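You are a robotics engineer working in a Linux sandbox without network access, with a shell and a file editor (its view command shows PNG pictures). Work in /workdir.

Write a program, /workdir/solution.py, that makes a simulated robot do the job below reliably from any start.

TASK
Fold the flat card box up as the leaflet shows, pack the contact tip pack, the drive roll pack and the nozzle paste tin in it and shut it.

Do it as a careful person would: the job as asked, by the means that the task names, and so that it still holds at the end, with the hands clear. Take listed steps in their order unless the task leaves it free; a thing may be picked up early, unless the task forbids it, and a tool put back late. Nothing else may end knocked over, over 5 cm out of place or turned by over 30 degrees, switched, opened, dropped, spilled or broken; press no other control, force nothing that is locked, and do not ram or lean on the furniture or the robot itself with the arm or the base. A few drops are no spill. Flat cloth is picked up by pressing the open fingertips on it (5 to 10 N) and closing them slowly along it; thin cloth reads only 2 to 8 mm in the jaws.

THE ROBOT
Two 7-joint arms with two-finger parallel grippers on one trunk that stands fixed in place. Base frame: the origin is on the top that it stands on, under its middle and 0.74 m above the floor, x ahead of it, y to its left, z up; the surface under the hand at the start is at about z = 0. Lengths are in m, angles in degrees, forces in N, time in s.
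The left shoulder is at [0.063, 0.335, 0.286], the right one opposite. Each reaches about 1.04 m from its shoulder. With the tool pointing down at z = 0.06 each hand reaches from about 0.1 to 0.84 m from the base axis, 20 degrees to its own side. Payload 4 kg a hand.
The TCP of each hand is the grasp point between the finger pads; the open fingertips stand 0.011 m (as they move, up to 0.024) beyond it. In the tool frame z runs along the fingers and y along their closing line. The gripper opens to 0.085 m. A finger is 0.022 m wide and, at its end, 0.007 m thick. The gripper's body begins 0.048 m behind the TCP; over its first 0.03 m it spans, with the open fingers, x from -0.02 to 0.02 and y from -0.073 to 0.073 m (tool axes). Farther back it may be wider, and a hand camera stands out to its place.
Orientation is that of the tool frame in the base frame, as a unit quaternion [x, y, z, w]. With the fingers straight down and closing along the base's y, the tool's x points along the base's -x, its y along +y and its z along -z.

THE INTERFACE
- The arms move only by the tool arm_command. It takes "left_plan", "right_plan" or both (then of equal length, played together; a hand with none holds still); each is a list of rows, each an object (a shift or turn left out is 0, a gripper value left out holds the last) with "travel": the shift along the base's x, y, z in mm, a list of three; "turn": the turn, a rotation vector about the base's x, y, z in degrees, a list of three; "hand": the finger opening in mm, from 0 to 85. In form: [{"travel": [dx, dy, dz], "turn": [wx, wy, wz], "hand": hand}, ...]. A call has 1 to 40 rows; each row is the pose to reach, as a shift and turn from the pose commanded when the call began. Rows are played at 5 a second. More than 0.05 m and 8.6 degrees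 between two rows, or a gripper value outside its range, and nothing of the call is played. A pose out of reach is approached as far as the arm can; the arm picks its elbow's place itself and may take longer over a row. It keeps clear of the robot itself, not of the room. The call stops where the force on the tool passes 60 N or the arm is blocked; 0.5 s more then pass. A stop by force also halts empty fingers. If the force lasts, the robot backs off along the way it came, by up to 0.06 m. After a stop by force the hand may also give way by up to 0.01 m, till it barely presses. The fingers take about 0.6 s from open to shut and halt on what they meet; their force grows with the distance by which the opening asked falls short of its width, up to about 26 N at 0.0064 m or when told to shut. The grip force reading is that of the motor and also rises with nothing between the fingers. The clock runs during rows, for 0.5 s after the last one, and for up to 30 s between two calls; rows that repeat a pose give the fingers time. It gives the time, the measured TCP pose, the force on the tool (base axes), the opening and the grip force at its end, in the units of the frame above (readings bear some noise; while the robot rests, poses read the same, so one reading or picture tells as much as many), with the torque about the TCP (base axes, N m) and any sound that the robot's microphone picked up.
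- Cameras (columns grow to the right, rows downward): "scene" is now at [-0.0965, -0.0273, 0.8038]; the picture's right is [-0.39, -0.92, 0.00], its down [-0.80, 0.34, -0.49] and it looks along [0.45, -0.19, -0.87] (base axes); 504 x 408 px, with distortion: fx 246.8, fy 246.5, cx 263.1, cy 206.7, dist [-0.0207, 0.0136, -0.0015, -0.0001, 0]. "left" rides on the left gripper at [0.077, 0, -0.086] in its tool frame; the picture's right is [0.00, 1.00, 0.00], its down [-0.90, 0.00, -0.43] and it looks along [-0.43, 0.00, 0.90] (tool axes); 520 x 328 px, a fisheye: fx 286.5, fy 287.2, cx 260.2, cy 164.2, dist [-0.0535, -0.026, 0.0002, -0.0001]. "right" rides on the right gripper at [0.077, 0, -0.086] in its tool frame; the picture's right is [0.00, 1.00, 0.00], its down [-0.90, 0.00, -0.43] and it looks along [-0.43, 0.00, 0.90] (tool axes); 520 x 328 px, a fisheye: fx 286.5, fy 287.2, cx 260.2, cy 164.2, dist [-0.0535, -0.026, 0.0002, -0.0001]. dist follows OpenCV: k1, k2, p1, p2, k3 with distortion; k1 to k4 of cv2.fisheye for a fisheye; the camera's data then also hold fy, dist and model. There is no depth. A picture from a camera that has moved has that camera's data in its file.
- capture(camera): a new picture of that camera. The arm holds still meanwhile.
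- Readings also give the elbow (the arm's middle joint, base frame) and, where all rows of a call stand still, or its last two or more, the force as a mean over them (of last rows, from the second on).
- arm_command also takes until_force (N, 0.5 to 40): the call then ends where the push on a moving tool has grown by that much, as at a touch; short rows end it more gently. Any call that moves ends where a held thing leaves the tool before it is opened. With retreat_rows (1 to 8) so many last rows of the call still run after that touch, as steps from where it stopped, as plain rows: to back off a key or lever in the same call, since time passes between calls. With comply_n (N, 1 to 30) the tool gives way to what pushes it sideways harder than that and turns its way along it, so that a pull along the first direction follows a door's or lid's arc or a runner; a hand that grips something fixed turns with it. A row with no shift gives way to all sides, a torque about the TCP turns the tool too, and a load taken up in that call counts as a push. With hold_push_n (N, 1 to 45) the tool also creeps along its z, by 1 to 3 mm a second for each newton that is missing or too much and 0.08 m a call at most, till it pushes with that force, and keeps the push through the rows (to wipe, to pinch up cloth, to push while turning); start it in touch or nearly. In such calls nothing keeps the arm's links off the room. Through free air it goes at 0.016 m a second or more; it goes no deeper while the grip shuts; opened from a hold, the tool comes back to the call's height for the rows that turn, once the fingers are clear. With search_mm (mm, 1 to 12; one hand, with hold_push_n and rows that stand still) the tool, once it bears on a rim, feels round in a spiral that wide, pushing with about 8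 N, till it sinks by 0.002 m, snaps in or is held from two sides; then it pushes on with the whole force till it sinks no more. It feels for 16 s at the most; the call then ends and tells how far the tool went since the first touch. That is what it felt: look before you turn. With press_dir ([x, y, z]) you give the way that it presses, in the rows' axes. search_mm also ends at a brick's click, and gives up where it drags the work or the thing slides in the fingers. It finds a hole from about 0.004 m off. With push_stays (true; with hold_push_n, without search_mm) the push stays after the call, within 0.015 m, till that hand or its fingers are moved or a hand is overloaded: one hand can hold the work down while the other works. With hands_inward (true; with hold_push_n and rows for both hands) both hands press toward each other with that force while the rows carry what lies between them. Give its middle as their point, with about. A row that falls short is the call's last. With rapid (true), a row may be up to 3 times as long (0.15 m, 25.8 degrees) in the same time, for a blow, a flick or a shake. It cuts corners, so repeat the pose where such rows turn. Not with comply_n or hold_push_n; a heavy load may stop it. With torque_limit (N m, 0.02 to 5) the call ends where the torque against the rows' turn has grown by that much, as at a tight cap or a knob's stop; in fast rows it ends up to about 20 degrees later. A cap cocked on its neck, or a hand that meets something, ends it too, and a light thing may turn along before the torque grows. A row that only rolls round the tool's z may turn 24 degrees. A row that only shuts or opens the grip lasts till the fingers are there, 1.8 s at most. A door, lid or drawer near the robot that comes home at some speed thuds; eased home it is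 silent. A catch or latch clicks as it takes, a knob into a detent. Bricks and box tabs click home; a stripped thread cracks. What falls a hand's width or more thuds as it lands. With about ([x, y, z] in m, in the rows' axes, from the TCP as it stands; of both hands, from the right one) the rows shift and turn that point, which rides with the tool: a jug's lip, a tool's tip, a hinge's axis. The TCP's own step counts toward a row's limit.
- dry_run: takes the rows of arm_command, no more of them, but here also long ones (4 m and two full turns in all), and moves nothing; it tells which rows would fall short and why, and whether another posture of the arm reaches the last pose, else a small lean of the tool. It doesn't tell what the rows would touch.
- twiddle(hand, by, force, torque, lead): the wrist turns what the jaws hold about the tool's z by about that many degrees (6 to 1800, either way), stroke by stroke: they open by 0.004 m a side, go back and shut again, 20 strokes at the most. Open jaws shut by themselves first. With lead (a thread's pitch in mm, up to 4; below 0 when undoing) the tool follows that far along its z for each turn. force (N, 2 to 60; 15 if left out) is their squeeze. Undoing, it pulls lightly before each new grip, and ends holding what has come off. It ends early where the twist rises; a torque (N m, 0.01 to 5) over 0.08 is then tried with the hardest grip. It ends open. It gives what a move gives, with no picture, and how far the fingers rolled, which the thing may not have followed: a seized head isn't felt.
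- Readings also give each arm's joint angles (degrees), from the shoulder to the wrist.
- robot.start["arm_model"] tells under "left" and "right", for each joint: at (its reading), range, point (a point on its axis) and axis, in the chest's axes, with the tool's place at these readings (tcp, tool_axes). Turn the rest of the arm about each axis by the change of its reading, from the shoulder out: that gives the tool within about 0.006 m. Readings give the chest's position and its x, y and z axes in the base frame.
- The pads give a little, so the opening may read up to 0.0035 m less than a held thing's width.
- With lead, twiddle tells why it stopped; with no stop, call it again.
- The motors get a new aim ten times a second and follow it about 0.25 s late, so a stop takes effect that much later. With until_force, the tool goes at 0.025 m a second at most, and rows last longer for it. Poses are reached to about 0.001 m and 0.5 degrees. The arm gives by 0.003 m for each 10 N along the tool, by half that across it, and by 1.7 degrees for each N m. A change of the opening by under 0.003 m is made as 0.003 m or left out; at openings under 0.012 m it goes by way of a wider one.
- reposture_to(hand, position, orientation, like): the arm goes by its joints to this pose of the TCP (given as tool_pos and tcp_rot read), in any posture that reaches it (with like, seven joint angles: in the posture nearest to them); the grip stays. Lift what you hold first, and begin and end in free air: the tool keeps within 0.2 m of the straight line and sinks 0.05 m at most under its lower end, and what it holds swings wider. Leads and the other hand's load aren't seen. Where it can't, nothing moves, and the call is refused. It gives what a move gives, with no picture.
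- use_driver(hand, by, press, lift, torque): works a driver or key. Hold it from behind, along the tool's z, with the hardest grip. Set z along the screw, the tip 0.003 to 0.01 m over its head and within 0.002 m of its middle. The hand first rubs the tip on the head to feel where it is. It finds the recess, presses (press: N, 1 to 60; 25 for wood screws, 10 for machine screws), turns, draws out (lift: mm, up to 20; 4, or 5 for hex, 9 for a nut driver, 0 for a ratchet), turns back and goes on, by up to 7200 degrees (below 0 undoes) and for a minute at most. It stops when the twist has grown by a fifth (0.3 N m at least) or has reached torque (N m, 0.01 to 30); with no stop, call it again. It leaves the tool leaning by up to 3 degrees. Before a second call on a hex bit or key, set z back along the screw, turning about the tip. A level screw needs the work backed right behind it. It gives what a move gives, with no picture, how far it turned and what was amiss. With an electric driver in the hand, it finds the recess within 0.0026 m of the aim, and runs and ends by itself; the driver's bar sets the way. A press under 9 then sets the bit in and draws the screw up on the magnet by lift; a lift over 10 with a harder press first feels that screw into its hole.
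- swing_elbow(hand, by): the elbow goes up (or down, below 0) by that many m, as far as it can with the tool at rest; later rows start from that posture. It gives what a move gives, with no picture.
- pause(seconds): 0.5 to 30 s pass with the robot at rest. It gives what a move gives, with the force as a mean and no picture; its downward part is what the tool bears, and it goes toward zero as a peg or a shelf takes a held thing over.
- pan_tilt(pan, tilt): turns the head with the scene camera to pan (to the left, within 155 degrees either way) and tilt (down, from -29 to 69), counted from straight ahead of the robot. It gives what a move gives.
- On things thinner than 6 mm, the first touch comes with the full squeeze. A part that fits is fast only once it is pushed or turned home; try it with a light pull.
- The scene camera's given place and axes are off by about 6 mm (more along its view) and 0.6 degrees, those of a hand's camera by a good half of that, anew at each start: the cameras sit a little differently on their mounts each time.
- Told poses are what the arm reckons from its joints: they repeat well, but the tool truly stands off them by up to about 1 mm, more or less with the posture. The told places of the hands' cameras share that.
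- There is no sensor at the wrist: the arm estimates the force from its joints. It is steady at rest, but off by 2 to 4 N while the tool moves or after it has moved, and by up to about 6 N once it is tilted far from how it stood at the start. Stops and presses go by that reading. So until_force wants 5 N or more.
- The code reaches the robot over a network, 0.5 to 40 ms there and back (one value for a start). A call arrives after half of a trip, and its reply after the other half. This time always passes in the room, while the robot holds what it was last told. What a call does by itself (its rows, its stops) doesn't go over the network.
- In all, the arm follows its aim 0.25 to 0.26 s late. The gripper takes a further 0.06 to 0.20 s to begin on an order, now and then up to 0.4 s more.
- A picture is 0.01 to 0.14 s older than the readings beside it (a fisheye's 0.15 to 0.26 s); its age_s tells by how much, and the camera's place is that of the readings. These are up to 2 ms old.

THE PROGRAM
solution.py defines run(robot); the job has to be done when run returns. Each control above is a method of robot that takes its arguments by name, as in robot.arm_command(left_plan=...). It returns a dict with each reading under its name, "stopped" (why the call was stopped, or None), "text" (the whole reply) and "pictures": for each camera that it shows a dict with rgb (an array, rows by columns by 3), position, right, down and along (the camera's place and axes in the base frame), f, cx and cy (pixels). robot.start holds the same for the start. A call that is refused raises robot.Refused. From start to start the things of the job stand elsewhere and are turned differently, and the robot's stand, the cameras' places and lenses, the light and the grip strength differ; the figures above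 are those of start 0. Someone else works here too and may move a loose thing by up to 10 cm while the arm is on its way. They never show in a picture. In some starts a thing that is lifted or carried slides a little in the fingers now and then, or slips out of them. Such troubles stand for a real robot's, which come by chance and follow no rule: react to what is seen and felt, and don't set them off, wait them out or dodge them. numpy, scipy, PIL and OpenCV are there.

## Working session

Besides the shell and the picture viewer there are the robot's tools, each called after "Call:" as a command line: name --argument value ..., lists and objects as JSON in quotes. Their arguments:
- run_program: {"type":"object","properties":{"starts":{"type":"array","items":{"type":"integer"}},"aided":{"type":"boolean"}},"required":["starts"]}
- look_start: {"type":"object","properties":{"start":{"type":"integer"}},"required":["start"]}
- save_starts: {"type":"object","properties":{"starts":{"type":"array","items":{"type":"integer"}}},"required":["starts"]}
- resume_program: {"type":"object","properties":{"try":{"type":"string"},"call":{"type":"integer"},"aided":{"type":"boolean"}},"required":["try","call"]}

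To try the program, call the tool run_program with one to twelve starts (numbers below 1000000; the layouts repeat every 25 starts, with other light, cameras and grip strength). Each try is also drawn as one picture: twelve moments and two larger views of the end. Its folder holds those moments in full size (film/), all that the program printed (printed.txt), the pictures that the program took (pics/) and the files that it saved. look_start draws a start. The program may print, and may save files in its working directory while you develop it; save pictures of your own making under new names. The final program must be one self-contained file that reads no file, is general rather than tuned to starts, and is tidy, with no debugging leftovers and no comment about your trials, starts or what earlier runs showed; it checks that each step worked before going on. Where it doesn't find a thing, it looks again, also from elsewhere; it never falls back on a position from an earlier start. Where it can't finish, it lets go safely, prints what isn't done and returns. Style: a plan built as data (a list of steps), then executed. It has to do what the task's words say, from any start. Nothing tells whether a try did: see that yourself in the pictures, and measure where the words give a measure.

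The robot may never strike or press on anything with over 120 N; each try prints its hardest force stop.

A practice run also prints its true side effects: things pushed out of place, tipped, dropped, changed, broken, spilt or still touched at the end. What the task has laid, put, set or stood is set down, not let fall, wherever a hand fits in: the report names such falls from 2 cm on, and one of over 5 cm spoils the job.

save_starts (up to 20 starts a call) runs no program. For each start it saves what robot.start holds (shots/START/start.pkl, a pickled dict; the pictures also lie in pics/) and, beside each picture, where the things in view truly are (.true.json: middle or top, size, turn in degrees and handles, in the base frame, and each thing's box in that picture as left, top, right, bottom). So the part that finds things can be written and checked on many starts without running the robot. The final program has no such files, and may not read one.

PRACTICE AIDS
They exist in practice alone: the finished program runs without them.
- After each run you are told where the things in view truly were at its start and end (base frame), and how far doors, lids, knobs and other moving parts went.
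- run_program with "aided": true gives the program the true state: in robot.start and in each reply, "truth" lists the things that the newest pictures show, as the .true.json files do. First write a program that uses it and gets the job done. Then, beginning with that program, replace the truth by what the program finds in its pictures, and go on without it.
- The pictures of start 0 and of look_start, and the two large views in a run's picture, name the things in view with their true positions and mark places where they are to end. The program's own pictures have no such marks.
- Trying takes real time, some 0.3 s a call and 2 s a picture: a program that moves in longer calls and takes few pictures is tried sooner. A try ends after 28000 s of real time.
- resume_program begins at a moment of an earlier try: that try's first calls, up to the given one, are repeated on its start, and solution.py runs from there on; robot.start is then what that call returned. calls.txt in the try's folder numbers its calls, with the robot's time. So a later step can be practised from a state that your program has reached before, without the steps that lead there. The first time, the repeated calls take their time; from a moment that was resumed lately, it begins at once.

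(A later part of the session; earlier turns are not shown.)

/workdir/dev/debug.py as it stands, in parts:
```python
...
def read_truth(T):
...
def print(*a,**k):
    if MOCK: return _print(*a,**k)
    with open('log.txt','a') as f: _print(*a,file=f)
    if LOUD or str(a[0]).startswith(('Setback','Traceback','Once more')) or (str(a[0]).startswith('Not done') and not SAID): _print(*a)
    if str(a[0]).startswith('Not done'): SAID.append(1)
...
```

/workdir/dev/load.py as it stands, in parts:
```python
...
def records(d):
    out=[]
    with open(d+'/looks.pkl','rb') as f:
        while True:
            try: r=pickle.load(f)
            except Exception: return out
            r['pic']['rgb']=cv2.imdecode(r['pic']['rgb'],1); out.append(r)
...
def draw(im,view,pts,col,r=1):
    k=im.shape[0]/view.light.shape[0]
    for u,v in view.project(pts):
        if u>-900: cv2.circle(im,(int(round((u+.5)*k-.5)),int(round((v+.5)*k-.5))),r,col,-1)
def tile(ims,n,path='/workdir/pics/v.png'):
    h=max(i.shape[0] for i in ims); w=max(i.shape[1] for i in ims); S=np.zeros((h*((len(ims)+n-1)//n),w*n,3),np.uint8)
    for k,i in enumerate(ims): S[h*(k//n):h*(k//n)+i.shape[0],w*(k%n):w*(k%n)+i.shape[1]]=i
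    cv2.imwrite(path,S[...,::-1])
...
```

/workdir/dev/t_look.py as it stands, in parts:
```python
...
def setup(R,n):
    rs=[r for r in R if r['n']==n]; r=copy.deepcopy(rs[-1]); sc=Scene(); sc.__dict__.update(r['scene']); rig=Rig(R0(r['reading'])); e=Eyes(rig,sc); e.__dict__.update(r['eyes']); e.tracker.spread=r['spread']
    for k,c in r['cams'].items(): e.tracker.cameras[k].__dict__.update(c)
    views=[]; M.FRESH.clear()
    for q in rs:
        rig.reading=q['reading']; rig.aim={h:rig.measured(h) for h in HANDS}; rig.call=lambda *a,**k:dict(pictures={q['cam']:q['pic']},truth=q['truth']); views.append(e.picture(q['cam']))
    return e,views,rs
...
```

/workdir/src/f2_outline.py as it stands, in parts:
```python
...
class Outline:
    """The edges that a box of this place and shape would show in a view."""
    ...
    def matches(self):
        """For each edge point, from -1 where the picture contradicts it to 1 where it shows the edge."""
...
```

```bash
cd /workdir; grep -n -A200 "Done: fold the back wall" runs/077_start1/log.txt | cut -c1-200 | head -50; echo; grep -A60 "choice roll the front" runs/077_start10/log.txt | cut -c1-200 | head -60
```

```text
82:Done: fold the back wall up and lay the lid back 719.0 cpu 41
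83-choice fold the lid's flap 0.56 left [ 25. 332.   3.] [ 0.  0. -1.] hold [ 25.  170.    7.8] [-0.3  0.3 -0.9]
84-  look 43 t729 1x1 m0.96 sd1.0 err [ 0.1 -0.3] -0.1
85-   overfold [1.8 2.7 1.2] [ 0.1 -0.  -0.2]
86-  look 44 t748 1x1 m0.96 sd1.0 err [ 0.6 -0.3] 0.0 flap 68(69) c17
87-Done: fold the lid's flap 748.5 cpu 43
88-slide left 0.92 [  0. 110.] 0 pinch
89-  look 45 t764 1x1 m0.96 sd1.1 err [-0.   0.2] -0.0
90-  look 46 t773 1x1 m0.94 sd1.2 err [-0.7  0.4] 0.1
91-choice fold the lid's left wing 0.8 right [-141.  220.    3.] [ 0.  -0.2 -1. ] hold [ 25.  220.   10.1] [-0.5 -0.5 -0.8]
92-  look 47 t789 1x1 m0.97 sd1.1 err [-0.4 -0.9] 0.1
93-   tip up 0 off -2.3 table 0.3 top force 8.5
94-  look 48 t810 1x1 m0.97 sd1.2 err [-0.2 -1.5] 0.1 Lwing 31(30) c30
95-   overfold [-2.7 -2.1  4.7] [-0.  -0.5  0.2]
96-  look 49 t832 1x1 m0.96 sd1.4 err [-0.4 -0. ] 0.0 Lwing 94(93) c16
97-Done: fold the lid's left wing 831.9 cpu 49
98-slide left 0.92 [-22. 132.] 36 pinch
99-  look 50 t846 1x1 m0.94 sd1.1 err [-0.8  0.2] -0.1
100-  look 51 t859 1x1 m0.97 sd1.1 err [0.2 0.5] 0.1
101-choice fold the lid's right wing 0.57 left [141. 200.   3.] [ 0.   0.4 -0.9] hold [-50.  185.    4.5] [-0.  -0.2 -1. ]
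102-  look 52 t873 LOST 1x3 m0.78 sd1.1 err [0.2 0.5] 0.1
103-Setback: the box is not where it was
104-  look 53 t900 4x1 m0.98 sd1.8 err [-0.9 -1.4] 0.3
105-  look 54 t905 1x1 m0.98 sd1.1 err [-0.1  0.1] 0.3
106-Once more: fold the lid's right wing
107-choice fold the lid's right wing 0.57 left [141. 200.   3.] [ 0.   0.4 -0.9] hold [-50.  185.    4.5] [-0.  -0.2 -1. ]
108-  look 55 t912 LOST 1x3 m0.79 sd1.1 err [-0.1  0.1] 0.3
109-Setback: the box is not where it was
110-  look 56 t939 4x1 m0.98 sd1.8 err [-0.8 -1.4] 0.3
111-  look 57 t944 1x1 m0.97 sd1.1 err [-0.1  0.2] 0.4
112-Once more: fold the lid's right wing
113-choice fold the lid's right wing 0.57 left [141. 200.   3.] [ 0.   0.4 -0.9] hold [-50.  185.    4.5] [-0.  -0.2 -1. ]
114-  look 58 t951 LOST 1x3 m0.79 sd1.1 err [-0.1  0.2] 0.4
115-Setback: the box is not where it was
116-  look 59 t978 4x1 m0.98 sd1.8 err [-0.6 -1.3] 0.4
117-  look 60 t983 1x1 m0.97 sd1.1 err [-0.1  0.2] 0.4
118-Once more: fold the lid's right wing
119-choice fold the lid's right wing 0.57 left [141. 200.   3.] [ 0.   0.4 -0.9] hold [-50.  185.    4.5] [-0.  -0.2 -1. ]
120-  look 61 t990 LOST 1x3 m0.76 sd1.1 err [-0.1  0.2] 0.4
121-Setback: the box is not where it was
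122-  look 62 t1017 4x1 m0.98 sd1.7 err [-0.7 -1.3] 0.3
123-  look 63 t1022 1x1 m0.97 sd1.1 err [-0.1  0.1] 0.4
124-Once more: fold the lid's right wing
125-choice fold the lid's right wing 0.57 left [141. 200.   3.] [ 0.   0.4 -0.9] hold [-50.  185.    4.5] [-0.  -0.2 -1. ]
126-  look 64 t1030 LOST 1x3 m0.78 sd1.1 err [-0.1  0.1] 0.4
127-Setback: the box is not where it was
128-  look 65 t1057 4x1 m0.98 sd1.7 err [-0.6 -1.4] 0.4
129-  look 66 t1062 1x1 m0.97 sd1.1 err [-0.1  0.2] 0.4
130-Once more: fold the lid's right wing
131-choice fold the lid's right wing 0.57 left [141. 200.   3.] [ 0.   0.4 -0.9] hold [-50.  185.    4.5] [-0.  -0.2 -1. ]

choice roll the front wall over the ears and lock it 0.74 right [   0. -202.    3.] [-0.4  0.  -0.9] hold [ 0.  25.   7.8] [ 0.3 -0.3 -0.9]
  look 27 t445 1x1 m0.98 sd0.8 err [ 0.  -0.6] 0.4
   tip up 0 off -2.6 table -0.2 top force 7.6
  look 28 t466 1x1 m0.98 sd0.9 err [-0.1 -0.4] 0.4 front 0(-0) c119 top 0(5) c73 inner 36(32) c59
Setback: the card did not give way
  look 29 t490 1x4 m0.98 sd0.9 err [-0.2  0.1] -0.1 front 33(33) c84 top 1(7) c58 inner 40(32) c26 Rside 90(91) c46 Rbear 92(92) c9 Rfear 92(94) c12 Lside 94(91) c67 Lbear 94(93) c15 Lfear 92(92) c11
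Once more: roll the front wall over the ears and lock it
choice roll the front wall over the ears and lock it 0.74 right [   0. -202.    3.] [-0.4  0.  -0.9] hold [ 0.  25.   7.8] [ 0.3 -0.3 -0.9]
  look 30 t505 1x1 m0.98 sd0.8 err [-0.3  0.2] -0.1 top 1(7) inner 40(32)
Setback: the card did not give way
  look 31 t518 1x1 m0.98 sd0.9 err [ 0.  -0.5] 0.2 front 33(34) c22 top 18(7)! c6 inner 24(32)! c11
Once more: roll the front wall over the ears and lock it
choice roll the front wall over the ears and lock it 0.74 right [   0. -202.    3.] [-0.4  0.  -0.9] hold [ 0.  25.   7.8] [ 0.3 -0.3 -0.9]
  look 32 t524 1x1 m0.98 sd0.8 err [-0.1 -0.2] 0.2 top 18(7)! inner 24(32)!
Setback: the card did not give way
  look 33 t539 1x1 m0.98 sd0.9 err [-0.3 -1. ] -0.5 front 33(34) c11 top 15(7) c18 inner 27(33) c22
Once more: roll the front wall over the ears and lock it
choice roll the front wall over the ears and lock it 0.74 right [   0. -202.    3.] [-0.4  0.  -0.9] hold [ 0.  25.   7.8] [ 0.3 -0.3 -0.9]
  look 34 t546 1x1 m0.98 sd0.8 err [-0.4 -0.5] -0.6 top 15(7) inner 27(33)
Setback: the card did not give way
  look 35 t559 1x1 m0.98 sd0.9 err [ 0.  -1.3] -0.3 front 32(32) c28 top 12(7) c10 inner 28(33) c14
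Once more: roll the front wall over the ears and lock it
choice roll the front wall over the ears and lock it 0.74 right [   0. -202.    3.] [-0.4  0.  -0.9] hold [ 0.  25.   7.8] [ 0.3 -0.3 -0.9]
  look 36 t566 1x1 m0.98 sd0.8 err [-0.1 -0.8] -0.3 top 13(7)
  peek ironed Lside=91 Rside=92 front=88 inner=24 top=83 [ 1.1  1.5 35.3] [ 0.1  1.8 27.6]
  peek squeezed Lside=91 Rside=91 front=90 inner=112 top=68 [ 0.9  1.3 35.2] [-1.9  5.5  5.2]
   lock 7 9.6 [-1.   2.9  9. ] 
   lock 4 9.6 [ 0.9  2.9 26. ] 
   ! 611.0 heard: click, click
   lock 7 9.6 [ 1.2  1.6 11.8]  click, click
  look 37 t616 1x1 m0.98 sd0.9 err [-0.3 -0.5] -0.3 front 90(90) c186 top 89(81)! c9? inner 101(98) c7
Done: roll the front wall over the ears and lock it 615.7 cpu 49
slide left 0.92 [ -22. -176.] -36 pinch
  look 38 t630 1x1 m0.98 sd1.0 err [-0.  -0.5] -0.1
  look 39 t641 1x1 m0.98 sd1.0 err [0.3 0.1] -0.2
choice bend the lid's flap up as a handle 0.75 left [ 25. 332.   3.] [ 0.2  0.  -1. ] hold [ 25.  170.    7.8] [-0.3  0.3 -0.9]
  look 40 t653 1x1 m0.99 sd0.9 err [1.2 0. ] -0.2
   tip up 0 off -2.7 table -0.3 top force 9.3
  look 41 t673 1x1 m0.99 sd0.9 err [1.4 0.1] -0.1 flap 30(30) c39
   overfold [-0.7  3.  -0.2] [ 0.7  0.3 -0.2]
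  look 42 t694 1x1 m0.99 sd0.9 err [1.4 0.1] -0.1 flap 57(56) c20
Done: bend the lid's flap up as a handle 693.9 cpu 54
choice fold the back wall up and lay the lid back 0.79 left [  0. 332.   3.] [ 0.  0. -1.] hold [ 0.  25.  10.1] [ 0.   0.6 -0.8]
  look 43 t704 1x1 m0.99 sd0.9 err [ 1.1 -0.1] -0.2
  peek gripped Rwing=0 back=0 flap=89 lid=0 [-0.7  0.6  1.4] [ 0.4 -1.3 36.6]
  peek upright Rwing=0 back=90 flap=-21 lid=21 [-0.6  3.1 -5.4] [ 0.7 -0.4 35.6]
  look 44 t726 1x1 m0.99 sd0.9 err [1.1 0.8] -0.2 back 6(6) c137 lid 12(10) c92 flap 33(36) c38
Done: fold the back wall up and lay the lid back 726.0 cpu 57
choice fold the lid's left wing 0.89 left [-141.  200.    3.] [ 0.  0. -1.] hold [ 25.  185.    7.8] [-0.4  0.  -0.9]
  look 45 t742 1x1 m0.97 sd0.9 err [0.9 0.4] -0.2
   tip up 0 off -2.1 table -0.3 top force 11.0
  look 46 t763 1x1 m0.97 sd0.9 err [ 1.  -0.2] -0.1 Lwing 33(31) c18
   overfold [-0.7  1.7  5.6] [-0.9  0.3  0.2]
  look 47 t785 1x1 m0.97 sd0.9 err [0.9 0.2] -0.3 Lwing 90(92) c14
Done: fold the lid's left wing 784.6 cpu 61
choice fold the lid's flap 0.83 left [ 25. 332.   3.] [ 0.  0. -1.] hold [ 25.  170.   10.1] [-0.5  0.5 -0.8]
  look 48 t800 1x1 m0.98 sd0.9 err [1.  0.1] -0.3
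   overfold [-1.6  2.6  1.4] [-0.3 -0.2 -0.4]
  look 49 t820 1x1 m0.98 sd1.0 err [1.  0.2] -0.4 flap 68(70) c16
Done: fold the lid's flap 820.5 cpu 63
```

```bash
cd /workdir && for s in 0 1 6 7 13 14 24; do echo == $s; grep -E "ironed|squeezed|   lock|peek (in|home|tucked|over|swung)|tip up|LOST|inspect|  !" runs/077_start$s/log.txt | cut -c1-150 | grep -v "tip up 0 off .* top force 1[01]"; done; cat dev/t_look.py
```

```text
== 0
   tip up 0 off -2.4 table 0.0 top force 9.1
   tip up 0 off -2.2 table -0.2 top force 9.1
  peek ironed Lside=91 Rside=91 front=90 inner=8 top=97 [-1.1  1.7 24.1] [-3.6  0.2 27.3]
  peek squeezed Lside=91 Rside=91 front=90 inner=111 top=69 [-1.1  1.4 24.4] [-3.  -1.   9.6]
   ! 671.5 heard: click, click
   lock 7 9.6 [-1.  -2.2 12.1]  click, click
   tip up 0 off -2.5 table -0.4 top force 9.0
   tip up 0 off -3.1 table -0.5 top force 8.2
  peek swung Lwing=92 Rwing=92 back=90 flap=70 lid=38 [-0.4  0.8 11.5] [ 0.7 -1.5  0.4]
  peek over Lwing=92 Rwing=92 back=90 flap=70 lid=52 [-0.4  0.8 11.4] [ 1.7 -1.   1.8]
  peek tucked Lwing=92 Rwing=92 back=90 flap=98 lid=61 [-1.3  0.8  1.2] [-0.5  0.8  4.4]
  peek in Lwing=92 Rwing=92 back=90 flap=104 lid=78 [-1.1  1.3  1.1] [ 1.2 -0.2  8. ]
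  peek home Lwing=92 Rwing=92 back=90 flap=90 lid=90 [-0.4 -0.4  0.6] [-0.6 -0.5  5.7]
== 1
   tip up 0 off -2.3 table 0.1 top force 9.0
   tip up 0 off -2.3 table -0.0 top force 9.0
   tip up 0 off -2.2 table -0.0 top force 3.2
  peek ironed Lside=91 Rside=92 front=88 inner=20 top=85 [ 1.2  4.1 36.8] [-1.7 -0.8 29.9]
  peek squeezed Lside=91 Rside=91 front=90 inner=109 top=71 [ 1.4  4.  36.9] [ 2.2 -2.9  5.9]
   ! 571.9 heard: click, click
   lock 7 9.6 [ 1.6 -3.3 12.5]  click, click
   tip up 0 off -2.7 table 0.5 top force 7.5
   tip up 0 off -2.3 table 0.3 top force 8.5
  look 52 t873 LOST 1x3 m0.78 sd1.1 err [0.2 0.5] 0.1
  look 55 t912 LOST 1x3 m0.79 sd1.1 err [-0.1  0.1] 0.3
  look 58 t951 LOST 1x3 m0.79 sd1.1 err [-0.1  0.2] 0.4
  look 61 t990 LOST 1x3 m0.76 sd1.1 err [-0.1  0.2] 0.4
  look 64 t1030 LOST 1x3 m0.78 sd1.1 err [-0.1  0.1] 0.4
   tip up 0 off -1.7 table -0.1 top force 9.8
  look 68 t1093 LOST 1x4 m0.80 sd5.3 err [ 1.2 -0.5] 0.5 back 7(7) c31 lid 12(11) c33 flap 63(64) c13 Rwing 28(32) c16? Lwing 94(93) c15
   inspect Rwing
  look 72 t1149 LOST 1x3 m0.79 sd1.0 err [-0.4  0.5] 0.1
  look 75 t1191 LOST 1x3 m0.78 sd1.1 err [-0.3  0.4] 0.2
  look 78 t1231 LOST 1x3 m0.77 sd1.1 err [-0.4  0.2] 0.2
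== 6
   tip up 0 off -3.6 table -0.1 top force -1.6
   tip up 15 off -0.2 table -0.1 top force 3.1
   tip up 0 off -2.2 table -0.2 top force 7.9
   tip up 0 off -2.9 table 0.0 top force 7.8
  peek ironed Lside=91 Rside=91 front=91 inner=23 top=79 [ 1.6  0.4 25.6] [-5.6 -0.6 35.2]
  peek squeezed Lside=91 Rside=91 front=90 inner=113 top=67 [0.8 1.9 5.6] [-6.  -0.9 36.1]
   ! 589.4 heard: click, click
   lock 7 9.6 [-0.1  2.4 14.5]  click, click
   tip up 0 off -2.0 table -0.3 top force 1.4
   tip up 0 off -2.4 table -0.1 top force 0.8
   tip up 0 off -2.3 table -0.2 top force 12.2
   tip up 0 off -2.8 table 0.0 top force 7.7
  peek swung Lwing=93 Rwing=92 back=90 flap=70 lid=39 [-0.9  0.1  8.7] [ 0.6 -1.7  0.3]
  peek over Lwing=93 Rwing=92 back=90 flap=70 lid=53 [-0.6  0.2  8.7] [ 0.9 -2.7  3.7]
  peek tucked Lwing=93 Rwing=92 back=90 flap=99 lid=62 [-0.5  0.  -0.6] [-0.6 -1.1  4.1]
  peek in Lwing=93 Rwing=92 back=90 flap=105 lid=78 [-2.   1.7 -2.7] [ 1.8 -2.4  6.9]
  peek home Lwing=93 Rwing=92 back=90 flap=89 lid=91 [ 1.3 -0.3 -1.7] [-0.5  1.1  5.4]
== 7
   tip up 0 off -3.8 table -0.4 top force -0.6
   tip up 15 off -1.4 table -0.3 top force 2.3
   tip up 0 off -2.6 table -0.1 top force 9.9
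  peek ironed Lside=91 Rside=91 front=91 inner=22 top=79 [ 0.1  1.2 27.3] [-2.2 -0.1 34.3]
  peek squeezed Lside=91 Rside=91 front=90 inner=111 top=69 [-1.1  0.2  8.2] [-2.3 -0.2 35.1]
   ! 520.9 heard: click, click
   lock 7 9.6 [-1.   0.6 15.3]  click, click
   tip up 0 off -2.4 table -0.1 top force 9.4
   tip up 0 off -1.9 table -0.4 top force 9.3
   tip up 0 off -2.6 table -0.2 top force 7.1
  peek swung Lwing=92 Rwing=93 back=90 flap=69 lid=39 [-0.2  1.9  1.5] [-1.7  2.4  8.6]
  peek over Lwing=92 Rwing=93 back=90 flap=69 lid=52 [-1.2  1.   2.7] [-1.6  2.3  8.6]
  peek tucked Lwing=92 Rwing=93 back=90 flap=99 lid=62 [-0.9  0.2  1.9] [-1.1  1.7  2.1]
  peek in Lwing=92 Rwing=93 back=90 flap=104 lid=77 [-1.4  2.5  7. ] [ 0.5  0.2 -0.2]
  peek home Lwing=92 Rwing=93 back=89 flap=86 lid=94 [0.5 1.4 4.7] [-1.8  2.7  0.6]
== 13
   tip up 0 off -2.8 table -0.1 top force 9.3
   tip up 0 off -2.3 table -0.2 top force 9.9
   tip up 0 off -2.0 table -0.1 top force 2.0
  peek ironed Lside=91 Rside=92 front=90 inner=18 top=84 [ 0.8  1.3 34.5] [-1.2 -0.9 29.3]
  peek squeezed Lside=91 Rside=91 front=90 inner=111 top=69 [ 0.9  1.6 35. ] [-2.2 -1.   7.9]
   ! 565.0 heard: click, click
   lock 7 9.6 [-0.6 -2.8 10.5]  click, click
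   tip up 0 off -2.5 table -0.1 top force 9.1
   tip up 0 off -2.2 table -0.2 top force 6.4
   tip up 0 off -3.3 table -0.1 top force 7.7
  peek swung Lwing=93 Rwing=92 back=90 flap=69 lid=39 [ 0.2 -0.5 10.4] [ 1.8  0.3 -1. ]
  peek over Lwing=93 Rwing=92 back=90 flap=69 lid=53 [ 0.3 -0.6 10.6] [2.9 0.3 2.3]
  peek tucked Lwing=93 Rwing=92 back=90 flap=101 lid=62 [-1.9 -1.1 -1.6] [ 0.6 -0.4  1.1]
  peek in Lwing=93 Rwing=92 back=90 flap=106 lid=80 [-1.6 -2.  -2.2] [3.1 1.3 8.9]
  peek home Lwing=93 Rwing=92 back=90 lid=92 [ 0.5 -0.7  0.2] [ 1.2 -1.3  3.8]
== 14
   tip up 0 off -2.4 table -0.2 top force 7.8
   tip up 0 off -2.8 table 0.4 top force 9.4
   tip up 0 off -2.6 table 0.1 top force 9.4
  peek ironed Lside=91 Rside=91 front=91 inner=15 top=84 [ 2.9  0.  26.5] [ 0.  -1.1 33.5]
  peek squeezed Lside=91 Rside=91 front=90 inner=104 top=70 [ 0.7 -1.2  7.7] [-0.1 -1.  33.9]
   ! 488.3 heard: click, click
   lock 7 9.5 [ 2.3 -2.4 12.7]  click, click
   tip up 0 off -2.0 table 0.0 top force 7.7
   tip up 0 off -2.5 table 0.0 top force 7.4
  peek swung Lwing=93 Rwing=94 back=90 flap=69 lid=39 [-0.8  2.7  1.1] [-0.8  1.4  9.6]
  peek over Lwing=93 Rwing=94 back=90 flap=69 lid=52 [-0.9  1.6  2.1] [-0.7  1.3  9.4]
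  peek tucked Lwing=93 Rwing=94 back=90 flap=100 lid=62 [0.2 1.5 2.2] [ 1.2 -1.3  0.4]
  peek in Lwing=93 Rwing=94 back=90 flap=105 lid=77 [-0.6  2.5  6.8] [ 2.4 -2.  -2.1]
  peek home Rwing=94 back=89 flap=88 lid=92 [-1.7  1.1  5.5] [-1.1  1.  -1.5]
== 24
   tip up 0 off -2.2 table -0.1 top force 13.6
   tip up 0 off -2.0 table -0.3 top force 9.7
   tip up 0 off -2.8 table -0.1 top force 2.5
  peek ironed Lside=91 Rside=91 front=91 inner=20 top=84 [ 1.4  0.9 28.9] [ 0.4 -3.4 34.7]
  peek squeezed Lside=91 Rside=91 front=90 inner=109 top=72 [2.  1.1 5.9] [ 0.7 -3.7 35.4]
   ! 524.9 heard: click, click
   lock 7 9.7 [ 1.7 -0.4  8.4]  click, click
   tip up 0 off -2.1 table -0.2 top force 9.2
   tip up 0 off -2.9 table -0.1 top force 9.7
   tip up 0 off -1.6 table 0.0 top force 9.4
  peek swung Lwing=92 Rwing=94 back=90 flap=69 lid=39 [ 1.9  1.8 11.5] [-0.2 -1.4  1.8]
  peek over Lwing=92 Rwing=94 back=90 flap=69 lid=53 [ 2.   1.9 11.3] [-0.8 -1.5  3.1]
  peek tucked Lwing=92 Rwing=94 back=90 flap=100 lid=62 [2.3 2.4 1.1] [ 0.9 -1.7  2.8]
  peek in Lwing=92 Rwing=94 back=90 flap=104 lid=78 [3.2 3.5 0.9] [-0.6 -2.   8.3]
  peek home Lwing=92 Rwing=94 back=90 flap=89 lid=91 [1.2 0.5 0.2] [ 0.3 -0.4  3.7]
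# replay looks: dev/t_look.py DIR n [n..]   (n = look number; 5 head pictures = afresh)
import sys,copy
from load import *
class R0:
    def __init__(s,r): s.start=r
def setup(R,n):
    rs=[r for r in R if r['n']==n]; r=copy.deepcopy(rs[-1]); sc=Scene(); sc.__dict__.update(r['scene']); rig=Rig(R0(r['reading'])); e=Eyes(rig,sc); e.__dict__.update(r['eyes']); e.tracker.spread=r['spread']
    for k,c in r['cams'].items(): e.tracker.cameras[k].__dict__.update(c)
    views=[]; M.FRESH.clear()
    for q in rs:
        rig.reading=q['reading']; rig.aim={h:rig.measured(h) for h in HANDS}; rig.call=lambda *a,**k:dict(pictures={q['cam']:q['pic']},truth=q['truth']); views.append(e.picture(q['cam']))
    return e,views,rs
def replay(R,n):
    e,views,rs=setup(R,n); M.LOOK[0]=n; t=time.time()
    try:
        if len(rs)>=5: e.panorama=views[-5:]; e.place_box_afresh()
        else: e.look=lambda *a:views; e.check_items=lambda v:0; e.watch_box(HANDS)
    except Trouble as x: print('   TROUBLE',n,x,'best',round(e.tracker.match,2))
    return e,views,time.time()-t
if __name__=='__main__':
    R=records(sys.argv[1])
    for n in sys.argv[2:]: print('  cpu %.1f'%replay(R,int(n))[2])
```

```bash
cd /workdir && export OMP_NUM_THREADS=1 OPENBLAS_NUM_THREADS=1 && cat dev/load.py && cat src/f1_view.py
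```

```text
import sys,types,glob,pickle,json,time,numpy as np,cv2
sys.path.insert(0,'/workdir/dev')
M=types.ModuleType('sol'); sys.modules['sol']=M
for f in sorted(glob.glob('/workdir/src/*.py'))+['/workdir/dev/debug.py']: exec(compile(open(f).read(),f,'exec'),M.__dict__)
M.MOCK='/tmp/x'
globals().update({k:v for k,v in M.__dict__.items() if not k.startswith('__')})
def records(d):
    out=[]
    with open(d+'/looks.pkl','rb') as f:
        while True:
            try: r=pickle.load(f)
            except Exception: return out
            r['pic']['rgb']=cv2.imdecode(r['pic']['rgb'],1); out.append(r)
class FakeRobot:
    def __init__(s,reading): s.start=reading
def bodies(reading):
    rig=Rig(FakeRobot(reading)); return np.vstack([rig.body(h) for h in HANDS]+[TRUNK_BALLS[:,:3]]),np.r_[BALL_RADII,BALL_RADII,TRUNK_BALLS[:,3]]+3
def draw(im,view,pts,col,r=1):
    k=im.shape[0]/view.light.shape[0]
    for u,v in view.project(pts):
        if u>-900: cv2.circle(im,(int(round((u+.5)*k-.5)),int(round((v+.5)*k-.5))),r,col,-1)
def tile(ims,n,path='/workdir/pics/v.png'):
    h=max(i.shape[0] for i in ims); w=max(i.shape[1] for i in ims); S=np.zeros((h*((len(ims)+n-1)//n),w*n,3),np.uint8)
    for k,i in enumerate(ims): S[h*(k//n):h*(k//n)+i.shape[0],w*(k%n):w*(k%n)+i.shape[1]]=i
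    cv2.imwrite(path,S[...,::-1])
def states(p):
    out=[]
    with open(p,'rb') as f:
        while True:
            try: out.append(pickle.load(f))
            except Exception: return out
def plan_view(sc,boxes=(),dots=None,k=.4):
    im=np.full((int(1700*k),int(1500*k),3),255,np.uint8); P=lambda p:np.column_stack([(p[:,0]+600)*k,(850-p[:,1])*k]).astype(np.int32)
    sq=np.array([(-1,-1,0),(1,-1,0),(1,1,0),(-1,1,0)],float)
    cv2.fillPoly(im,[P(apply(sc.bench,sq*[*sc.bench_half,0]))],(200,215,235)); cv2.fillPoly(im,[P(apply(sc.leaflet,sq*[210,96.5,0]))],(220,220,160))
    if dots is not None:
        for p in P(dots): cv2.circle(im,tuple(map(int,p)),1,(0,150,0),-1)
    for p in [vec(0,0,0),*SHOULDER.values()]: cv2.circle(im,tuple(map(int,P(p[None])[0])),int(54*k),(90,90,90),-1)
    for n,f in sc.items.items(): cv2.fillPoly(im,[P(apply(f,sq*ITEMS[n].size/2))],(200,0,200))
    for i,b in enumerate([sc.box,*boxes]):
        F=panel_frames(sc.angles)
        for n,p in PANELS.items(): cv2.polylines(im,[P(apply(b@F[n],p.outline))],True,(160,90,0) if i==0 else (255,0,0),1)
    return im
# ---------------------------------------------------------------- pictures

TABLE_WARMTH, CARD_WARMTH = -0.235, 0.43     # log of red over blue, against neutral grey
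WARMTH_BINS = np.linspace(-1, 1, 201)


class Camera:
    """What has been learned about one camera: its colour cast and how it sits on its mount."""

    def __init__(self, columns):
        self.columns, self.mount, self.votes = columns, np.eye(4), np.zeros(len(WARMTH_BINS) - 1)

    def cast(self, warmths):
        """The warmth of neutral grey, told from where grey, table and card cluster in all pictures so far."""
        self.votes += np.histogram(warmths, WARMTH_BINS)[0]
        votes, casts = np.sqrt(ndimage.gaussian_filter1d(self.votes, 2)), np.arange(-0.16, 0.27, 0.005)
        fit = sum(np.interp(casts + known, WARMTH_BINS[1:] - 0.005, votes) for known in (TABLE_WARMTH, 0, CARD_WARMTH))
        return casts[fit.argmax()]


class View:
    """One picture, with what its pixels look like."""

    def __init__(self, camera, picture, balls, radii):
        self.camera, self.lens, self.trim = camera, picture, np.eye(4)
        self.told = pose(1000 * np.array(picture["position"]), np.column_stack([picture[k] for k in ("right", "down", "along")]))
        self.rgb = np.asarray(picture["rgb"], np.float32)
        red, green, blue = np.moveaxis(np.log(cv2.GaussianBlur(self.rgb, (0, 0), 0.7) + 2), -1, 0)
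        self.shade, self.light = green, np.exp(green) / np.percentile(np.exp(green), 85)
        cast = camera.cast((red - blue)[self.light > 0.4])
        self.warmth, self.green = red - blue - cast, green - (red + blue) / 2
        self.table = (np.abs(self.warmth + 0.3) < 0.15) & (np.abs(self.green) < 0.07) & (self.light > 0.25)
        self.card = (self.warmth > 0.24) & (self.warmth < 1.2) & (np.abs(self.green - 0.07) < 0.12) & (self.light > 0.1)
        self.hidden = self.covered(self.ball_rims(balls, radii))
        self.shown = 1 - self.hidden.astype(np.float32)
        self.kind = (self.card.astype(np.float32) - self.table) * self.shown

    @property
    def frame(self):
        return self.told @ self.camera.mount @ self.trim

    def project(self, points):
        """Pixels for points in the base frame; far off the picture for points that are out of view."""
        x, y, z = np.moveaxis(unapply(self.frame, points), -1, 0)
        lens, k, off_axis = self.lens, self.lens["dist"], np.hypot(x, y) + 1e-9
        angle = np.arctan2(off_axis, z)
        if lens["model"] == "fisheye":
            square = angle * angle
            scale = angle * (1 + square * (k[0] + square * (k[1] + square * (k[2] + square * k[3])))) / off_axis
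            u, v = x * scale, y * scale
        else:
            x, y = x / np.maximum(z, 1), y / np.maximum(z, 1)
            square = x * x + y * y
            scale = 1 + square * (k[0] + square * (k[1] + square * k[4]))
            u = x * scale + 2 * k[2] * x * y + k[3] * (square + 2 * x * x)
            v = y * scale + 2 * k[3] * x * y + k[2] * (square + 2 * y * y)
        return np.stack([np.where(angle < 1.02, lens["cx"] + lens["f"] * u, -999), lens["cy"] + lens["fy"] * v], -1)

    @staticmethod
    def read(image, pixels, outside=0):
        return ndimage.map_coordinates(np.asarray(image, np.float32), [pixels[..., 1], pixels[..., 0]], order=1, cval=outside)

    def at(self, image, points, outside=0):
        return self.read(image, self.project(points), outside)

    def ball_rims(self, balls, radii):
        far = norm(balls - self.frame[:3, 3]) > radii + 25
        balls, radii = balls[far], radii[far]
        sight = unit(balls - self.frame[:3, 3])
        across = unit(np.cross(sight, self.frame[:3, 0] + 0.01))
        cosine, sine = cos_sin(np.arange(0, 360, 20)[:, None, None])
        return np.swapaxes(balls + radii[:, None] * (cosine * across + sine * np.cross(sight, across)), 0, 1)

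    def covered(self, clouds):
        """The pixels inside the outlines of some clouds of points."""
        mask = np.zeros(self.light.shape, np.uint8)
        for cloud in clouds:
            pixels = self.project(cloud)
            pixels = pixels[pixels[:, 0] > -999].round().astype(np.int32)
            if len(pixels) > 2:
                cv2.fillConvexPoly(mask, cv2.convexHull(pixels), 1)
        return mask > 0


def seek(views, evidence, points, weights, origin, reach, swing):
    """The frame near the origin where weighted points gather most evidence, and the mean that they gather there."""
    size = norm(points).max()
    step = max(min(max(reach) / 4, size / 10), max(reach) / 20)
    spin = min(np.degrees(step / size) * 1.7, 12)
    evidence = [np.asarray(image, np.float32) for image in evidence]
    xs, ys, yaws = [np.arange(-(limit // pitch), limit // pitch + 1) * pitch for limit, pitch in zip((*reach, swing), (step, step, spin))]
    while True:
        frames = grid_frames(origin, xs, ys, yaws).reshape(-1, 4, 4)
        scores = np.concatenate([sum(view.at(image, placed(part, points)) for view, image in zip(views, evidence)) @ weights
                                 for part in np.array_split(frames, len(frames) // 2000 + 1)])
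        origin = frames[scores.argmax()]
        if step < 1.2:
            return origin, scores.max() / np.abs(weights).sum()
        step, spin = step / 2, spin / 2
        xs = ys = np.arange(-3, 4) * step
        yaws = np.arange(-3, 4) * spin if swing else [0]


def patch(xs, ys, z=0):
    return np.stack(np.broadcast_arrays(np.asarray(xs, float)[:, None], ys, z), -1).reshape(-1, 3)


def bench_points(scene, pitch, z=0):
    return apply(scene.bench, patch(*[np.arange(-half, half, pitch) for half in scene.bench_half], z))


def find_bench(views):
    """The frame and half sizes of the blue top. Its back is the long side along which the dark wall stands."""
    steps = np.arange(-1300, 1300, 6)
    points = patch(steps, steps)
    votes = sum(view.at((2 * (view.table & (view.warmth < -0.17)) - 1) * ~view.hidden, points) for view in views)
    labels = ndimage.label(ndimage.binary_opening(votes.reshape(len(steps), -1) > 0.3, np.ones((7, 7))))[0].ravel()
    points = points[(labels > 0) & (np.bincount(labels)[labels] > 700)]
    if not len(points):
        raise Trouble("the bench is not in sight")

    def extent(yaw):
        return np.percentile(unapply(flat_pose(0, 0, yaw), points)[:, :2], (0.3, 99.7), axis=0) + vec(-4, 4)[:, None]

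    yaw = min(np.arange(0, 90, 0.5), key=lambda yaw: np.diff(extent(yaw), axis=0).prod())
    yaw += 90 * np.diff(extent(yaw), axis=0).argmax()
    low, high = extent(yaw)
    middle, half = flat_pose(0, 0, yaw) @ flat_pose(*(low + high) / 2, 0), (high - low) / 2
    beyond = patch(np.linspace(-half[0], half[0], 40), half[1] + vec(30, 60))
    return min((middle, middle @ flat_pose(0, 0, 180)), key=lambda frame: np.nanmedian(
        [view.at(view.light, apply(frame, beyond), np.nan) for view in views])), half


def leaflet_points(xs, shares):
    """Points of the leaflet's face, by how far up it they are."""
    return np.vstack([patch(xs, LEAFLET_FACE[0, 1:2] + share * (LEAFLET_FACE[2, 1] - LEAFLET_FACE[0, 1]), share * LEAFLET_FACE[2, 2])
                      for share in shares])


def find_leaflet(views, origin, reach, swing):
    """Fits the leaning board to the cream pixels, with bare table before it and beside it."""
    evidence = []
    for view in views:
        cream = np.clip((cv2.GaussianBlur(view.warmth, (0, 0), 1) - 0.02) / 0.03, -0.3, 1) * np.where(view.card, 0.3, 1)
        evidence.append(np.where(view.table | (view.light < 0.45), -1, cream) * ~view.hidden)
    across = np.linspace(-204, 204, 9)
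    inside = np.vstack([leaflet_points(across, (0.02, 0.25, 0.5, 0.75, 0.98)), patch(across[[0, -1]], vec(0, 85))])
    outside = np.vstack([leaflet_points((-217, 217), np.linspace(0, 1, 7)), patch(across, vec(-104))])
    return seek(views, evidence, np.vstack([inside, outside]), np.r_[np.ones(len(inside)), -np.ones(len(outside))], origin, reach, swing)[0]


def blind_pixels(view, scene):
    """Where the robot or the leaflet hides the bench."""
    corners = np.vstack([LEAFLET_FACE, LEAFLET_FACE[:2] * vec(1, -1, 1)]) * 1.03
    return view.hidden | view.covered([apply(scene.leaflet, np.vstack([np.linspace(a, b, 12) for a, b in product(corners, corners)]))])


def face_points(angles, spacing):
    """Points spread over the faces of all panels, in the box frame, and the panel that each is on."""
    frames, grid = panel_frames(angles), patch(np.arange(-6, 7) * spacing, np.arange(-186, 318, spacing), CARD / 2)
    inside = (PANEL_PLANES[..., :3] @ grid.T - PANEL_PLANES[..., 3:]).max(1) < -0.5
    return np.vstack([apply(frames[name], grid[chosen]) for name, chosen in zip(PANELS, inside)])


def find_box(views, scene):
    """For each quarter turn of the box in its present shape, the place where it covers most card and least table."""
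    evidence = [(view.card - 2.0 * view.table) * ~blind_pixels(view, scene) for view in views]
    spots, points = bench_points(scene, 12), face_points(scene.angles, 22)
    card = spots[np.any([view.at(image, spots) > 0.5 for view, image in zip(views, evidence)], 0)]
    if len(card) < 30:
        raise Trouble("the box is not in sight")
    middle = pose(points.mean(0) * vec(1, 1, 0))
    return [seek(views, evidence, unapply(middle, points), np.ones(len(points)), flat_pose(*np.median(card, 0)[:2], yaw), (130, 130), 45)[0]
            @ np.linalg.inv(middle) for yaw in range(0, 360, 90)]


def item_tint(view, name):
    """How strongly the pixels show the item's colour; they count as coloured from 1 on."""
    tint = ITEMS[name].tint
    return (tint[0] * view.warmth + tint[1] * view.green) / tint[2] * (view.light > 0.04)


def item_points(item, grow, z):
    """Points round an item, so far outside its outline."""
    half = item.size[:2] / 2 + grow
    if item.round:
        return np.column_stack([*(half[:, None] * cos_sin(np.arange(0, 360, 20))), np.full(18, z)])
    shares = np.linspace(-1, 1, 5)
    return np.vstack([patch(half[0] * shares, half[1] * vec(-1, 1), z), patch(half[0] * vec(-1, 1), half[1] * shares[1:-1], z)])


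def find_item(views, scene, name, spots):
    """The item's frame, if a patch of its colour and size shows near one of the spots."""
    item = ITEMS[name]
    blind = [blind_pixels(view, scene) for view in views]
    colours = [(item_tint(view, name) > 1) & ~mask for view, mask in zip(views, blind)]
    votes = sum(view.at(ndimage.uniform_filter(colour * 1.0, 5), spots) for view, colour in zip(views, colours))
    if votes.max() < 0.15:
        return None
    start = np.median(spots[(norm(spots - spots[votes.argmax()]) < 50) & (votes > 0.3 * votes.max())], 0)
    near = [k for k, view in enumerate(views) if view.at(~blind[k], start[None])[0] > 0.5]
    near = sorted(near, key=lambda k: norm(views[k].frame[:3, 3] - start))[:2]
    evidence = [ndimage.gaussian_filter(np.where((views[k].table | views[k].card) & ~colours[k], -1., 1), 1.2) * ~blind[k] for k in near]
    inside = np.vstack([item_points(item, grow, z) for grow, z in ((-2, item.size[2]), (-9, item.size[2]), (-2, item.bright_from + 2))])
    outside = np.vstack([item_points(item, 3, z) for z in (item.bright_from, item.size[2])])
    frame, score = seek([views[k] for k in near], evidence, np.vstack([inside, outside]),
                        np.r_[np.ones(len(inside)), np.full(len(outside), -0.5)], pose(start * vec(1, 1, 0)), (28, 28), 90 * (not item.round))
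    return frame if score > 0.2 * len(near) else None
```

```bash
cd /workdir && grep -n "stop" runs/077_start10/calls.txt | head; cat dev/cb.py; python3 dev/cb.py 077_start10 478 490 right 2>&1 | tail -20
```

```text
# contact log in the true box frame: dev/cb.py DIR t0 t1 [hand]
import sys,json,pickle
from load import *
d,t0,t1=sys.argv[1],float(sys.argv[2]),float(sys.argv[3]); hs=sys.argv[4:] or['left','right']
B=[]
with open(d+'/looks.pkl','rb') as f:
    while True:
        try: r=pickle.load(f)
        except Exception: break
        T=read_truth(r['truth'])
        if 'box' in T: B.append((r['reading']['clock'],T['box']))
box=[b for t,b in B if t<=t0+.1][-1] if any(t<=t0+.1 for t,b in B) else B[0][1]
print('box',box[:2,3],round(yaw_of(box)))
R=box[:3,:3]
for l in open(d+'/contact.txt'):
    r=json.loads(l)
    if t0<=r['t']<=t1 and r['h'] in hs:
        a,m=np.array(r['aim']),np.array(r['m']); print(r['t'],r['h'][0],'m',unapply(box,m[:3,3]),'aim-m',(a[:3,3]-m[:3,3])@R,'rot',np.degrees(Rotation.from_matrix(a[:3,:3]@m[:3,:3].T).as_rotvec())@R,'F',np.array(r['F'])@R,'w',round(r['w']*1000,1),(r['stop'] or '')[:30])
Traceback (most recent call last):
  File "/workdir/dev/cb.py", line 6, in <module>
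    with open(d+'/looks.pkl','rb') as f:
         ~~~~^^^^^^^^^^^^^^^^^^^^^
FileNotFoundError: [Errno 2] No such file or directory: '077_start10/looks.pkl'
```

```bash
cd /workdir && export OMP_NUM_THREADS=1 OPENBLAS_NUM_THREADS=1 && python3 dev/cb.py runs/077_start10 478 490 right; python3 dev/cb.py runs/077_start10 507 518 right;  python3 dev/cb.py runs/077_start10 568 600 right; grep -o '"stop": "[^"]*"' runs/077_start10/contact.txt | sort | uniq -c
cat > dev/v_look.py <<'EOF'
# draw matches of a look: dev/v_look.py DIR n
from t_look import *
R=records(sys.argv[1]); ims=[]
for n in sys.argv[2:]:
    e,views,rs=setup(R,int(n)); T=read_truth(sum([r['truth'] for r in rs],[])); box=e.scene.box; ang={**e.scene.angles,**T['angles']}
    for v in views:
        im=cv2.resize(v.rgb.astype(np.uint8),None,fx=1.5,fy=1.5); im[cv2.resize(v.hidden.astype(np.uint8),im.shape[1::-1])>0]//=2
        o=Outline(v,box,ang); m=o.matches()
        draw(im,v,o.points[o.free&(m>.3)],(0,255,0)); draw(im,v,o.points[o.free&(m<-.3)],(255,0,0),2); draw(im,v,o.points[o.free&(abs(m)<=.3)],(255,255,0)); ims.append(im)
        print((o.free&(m>.3)).sum(),(o.free&(m<-.3)).sum())
tile(ims,2 if len(ims)<5 else 3)
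EOF
python3 dev/v_look.py runs/077_start1 52
```

```text
box [ 192. -204.] 42
480.4 r m [   0.4 -134.3   93.8] aim-m [ 0.5  0.4 -0.3] rot [0.1 0.1 0.1] F [ 0.6  0.2 -1. ] w 0.0 
481.3 r m [   1.4 -167.7   86.6] aim-m [-0.3  0.  -0.1] rot [-0.2  0.1 -0.1] F [0.7 0.3 1.1] w 0.0 
485.6 r m [   0.5 -136.8   29.1] aim-m [-0.  60.4 38.5] rot [ 0.5 -0.   0. ] F [ 1.6 -0.1 -0.2] w 0.0 stopped in row 13 (right hand)
487.6 r m [   0.6 -136.7   29.1] aim-m [-0.1 -0.1 -0. ] rot [ 0.  -0.   0.1] F [ 1.3  0.3 -0.7] w 0.0 
489.3 r m [   1.  -136.6   80. ] aim-m [-0.5 -0.1  0. ] rot [ 0.2  0.1 -0.1] F [ 1.6  1.6 -1.9] w 0.0 
box [ 180. -192.] 44
508.3 r m [  -0.4 -201.6   79.9] aim-m [-0.2 -0.3  0.1] rot [-0.2 -0.2 -0. ] F [-0.2  0.9 -1.4] w 0.0 
509.4 r m [  -0.7 -166.7   86.8] aim-m [ 0.  -0.4 -0.3] rot [ 0.2 -0.1  0.1] F [ 0.4 -0.1  1.2] w 0.0 
513.9 r m [  -1.4 -136.6   30.1] aim-m [ 0.9 60.8 37.5] rot [0.7 0.2 0.3] F [ 2.3 -0.4 -0.6] w 0.0 stopped in row 13 (right hand)
515.8 r m [  -1.4 -136.6   30.2] aim-m [-0.  -0.  -0.1] rot [ 0.1 -0.1 -0. ] F [ 1.9 -0.  -1. ] w 0.0 
517.3 r m [  -1.1 -136.1   79.5] aim-m [-0.2 -0.4  0.5] rot [ 0.1  0.1 -0.1] F [ 2.2  1.4 -1.6] w 0.0 
box [ 144. -160.] 48
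569.1 r m [  -1.  -203.2   79.8] aim-m [-0.1 -0.1  0.2] rot [ 0.   0.1 -0.1] F [1.1 0.2 0. ] w 0.0 
570.2 r m [  -1.1 -202.7   10.7] aim-m [-0.2  0.4 -0.2] rot [-0.3  0.  -0. ] F [ 2.4 -1.2  0.4] w 0.0 
575.2 r m [  -0.8 -125.3   71.4] aim-m [-0.   0.3  0.1] rot [ 0.   0.1 -0.1] F [ 2.1 -1.2  0.3] w 0.0 
578.9 r m [  -1.2 -134.5   93.4] aim-m [0.4 0.2 0.1] rot [-0.1  0.1  0.1] F [1.5 0.7 1.2] w 0.0 
579.8 r m [  -2.  -168.1   86.5] aim-m [0.9 0.  0. ] rot [-0.1 -0.  -0.1] F [-0.   1.8 -0.7] w 0.0 
587.0 r m [ -0.  -77.6  68.2] aim-m [-0.5  0.8 -0.6] rot [0.1 0.2 0.2] F [ 3.  -4.  -1.5] w 0.0 
589.3 r m [  0.3 -69.5  60. ] aim-m [ -1.5  -1.3 -10.6] rot [-0.2  0.1  0.1] F [ 1.7  1.5 27.8] w 0.0 
592.8 r m [  0.3 -69.7  59.9] aim-m [ -1.5  -1.1 -10.5] rot [-0.2  0.1 -0.1] F [ 1.4  1.1 27.6] w 0.0 
599.3 r m [ -0.5 -70.7  24.8] aim-m [-0.1 -0.7 -0.8] rot [-0.1 -0.2 -0.3] F [0.2 4.3 1.3] w 29.2 
      2 "stop": "stopped in row 12 (right hand): the force on the tool changed by as much as was asked; the commanded pose now lies on the row's line, as far along as the tool got"
      6 "stop": "stopped in row 13 (right hand): the force on the tool changed by as much as was asked; the commanded pose now lies on the row's line, as far along as the tool got"
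      6 "stop": "stopped in row 14 (right hand): the force on the tool changed by as much as was asked; the commanded pose now lies on the row's line, as far along as the tool got"
14 11
25 0
12 0
```

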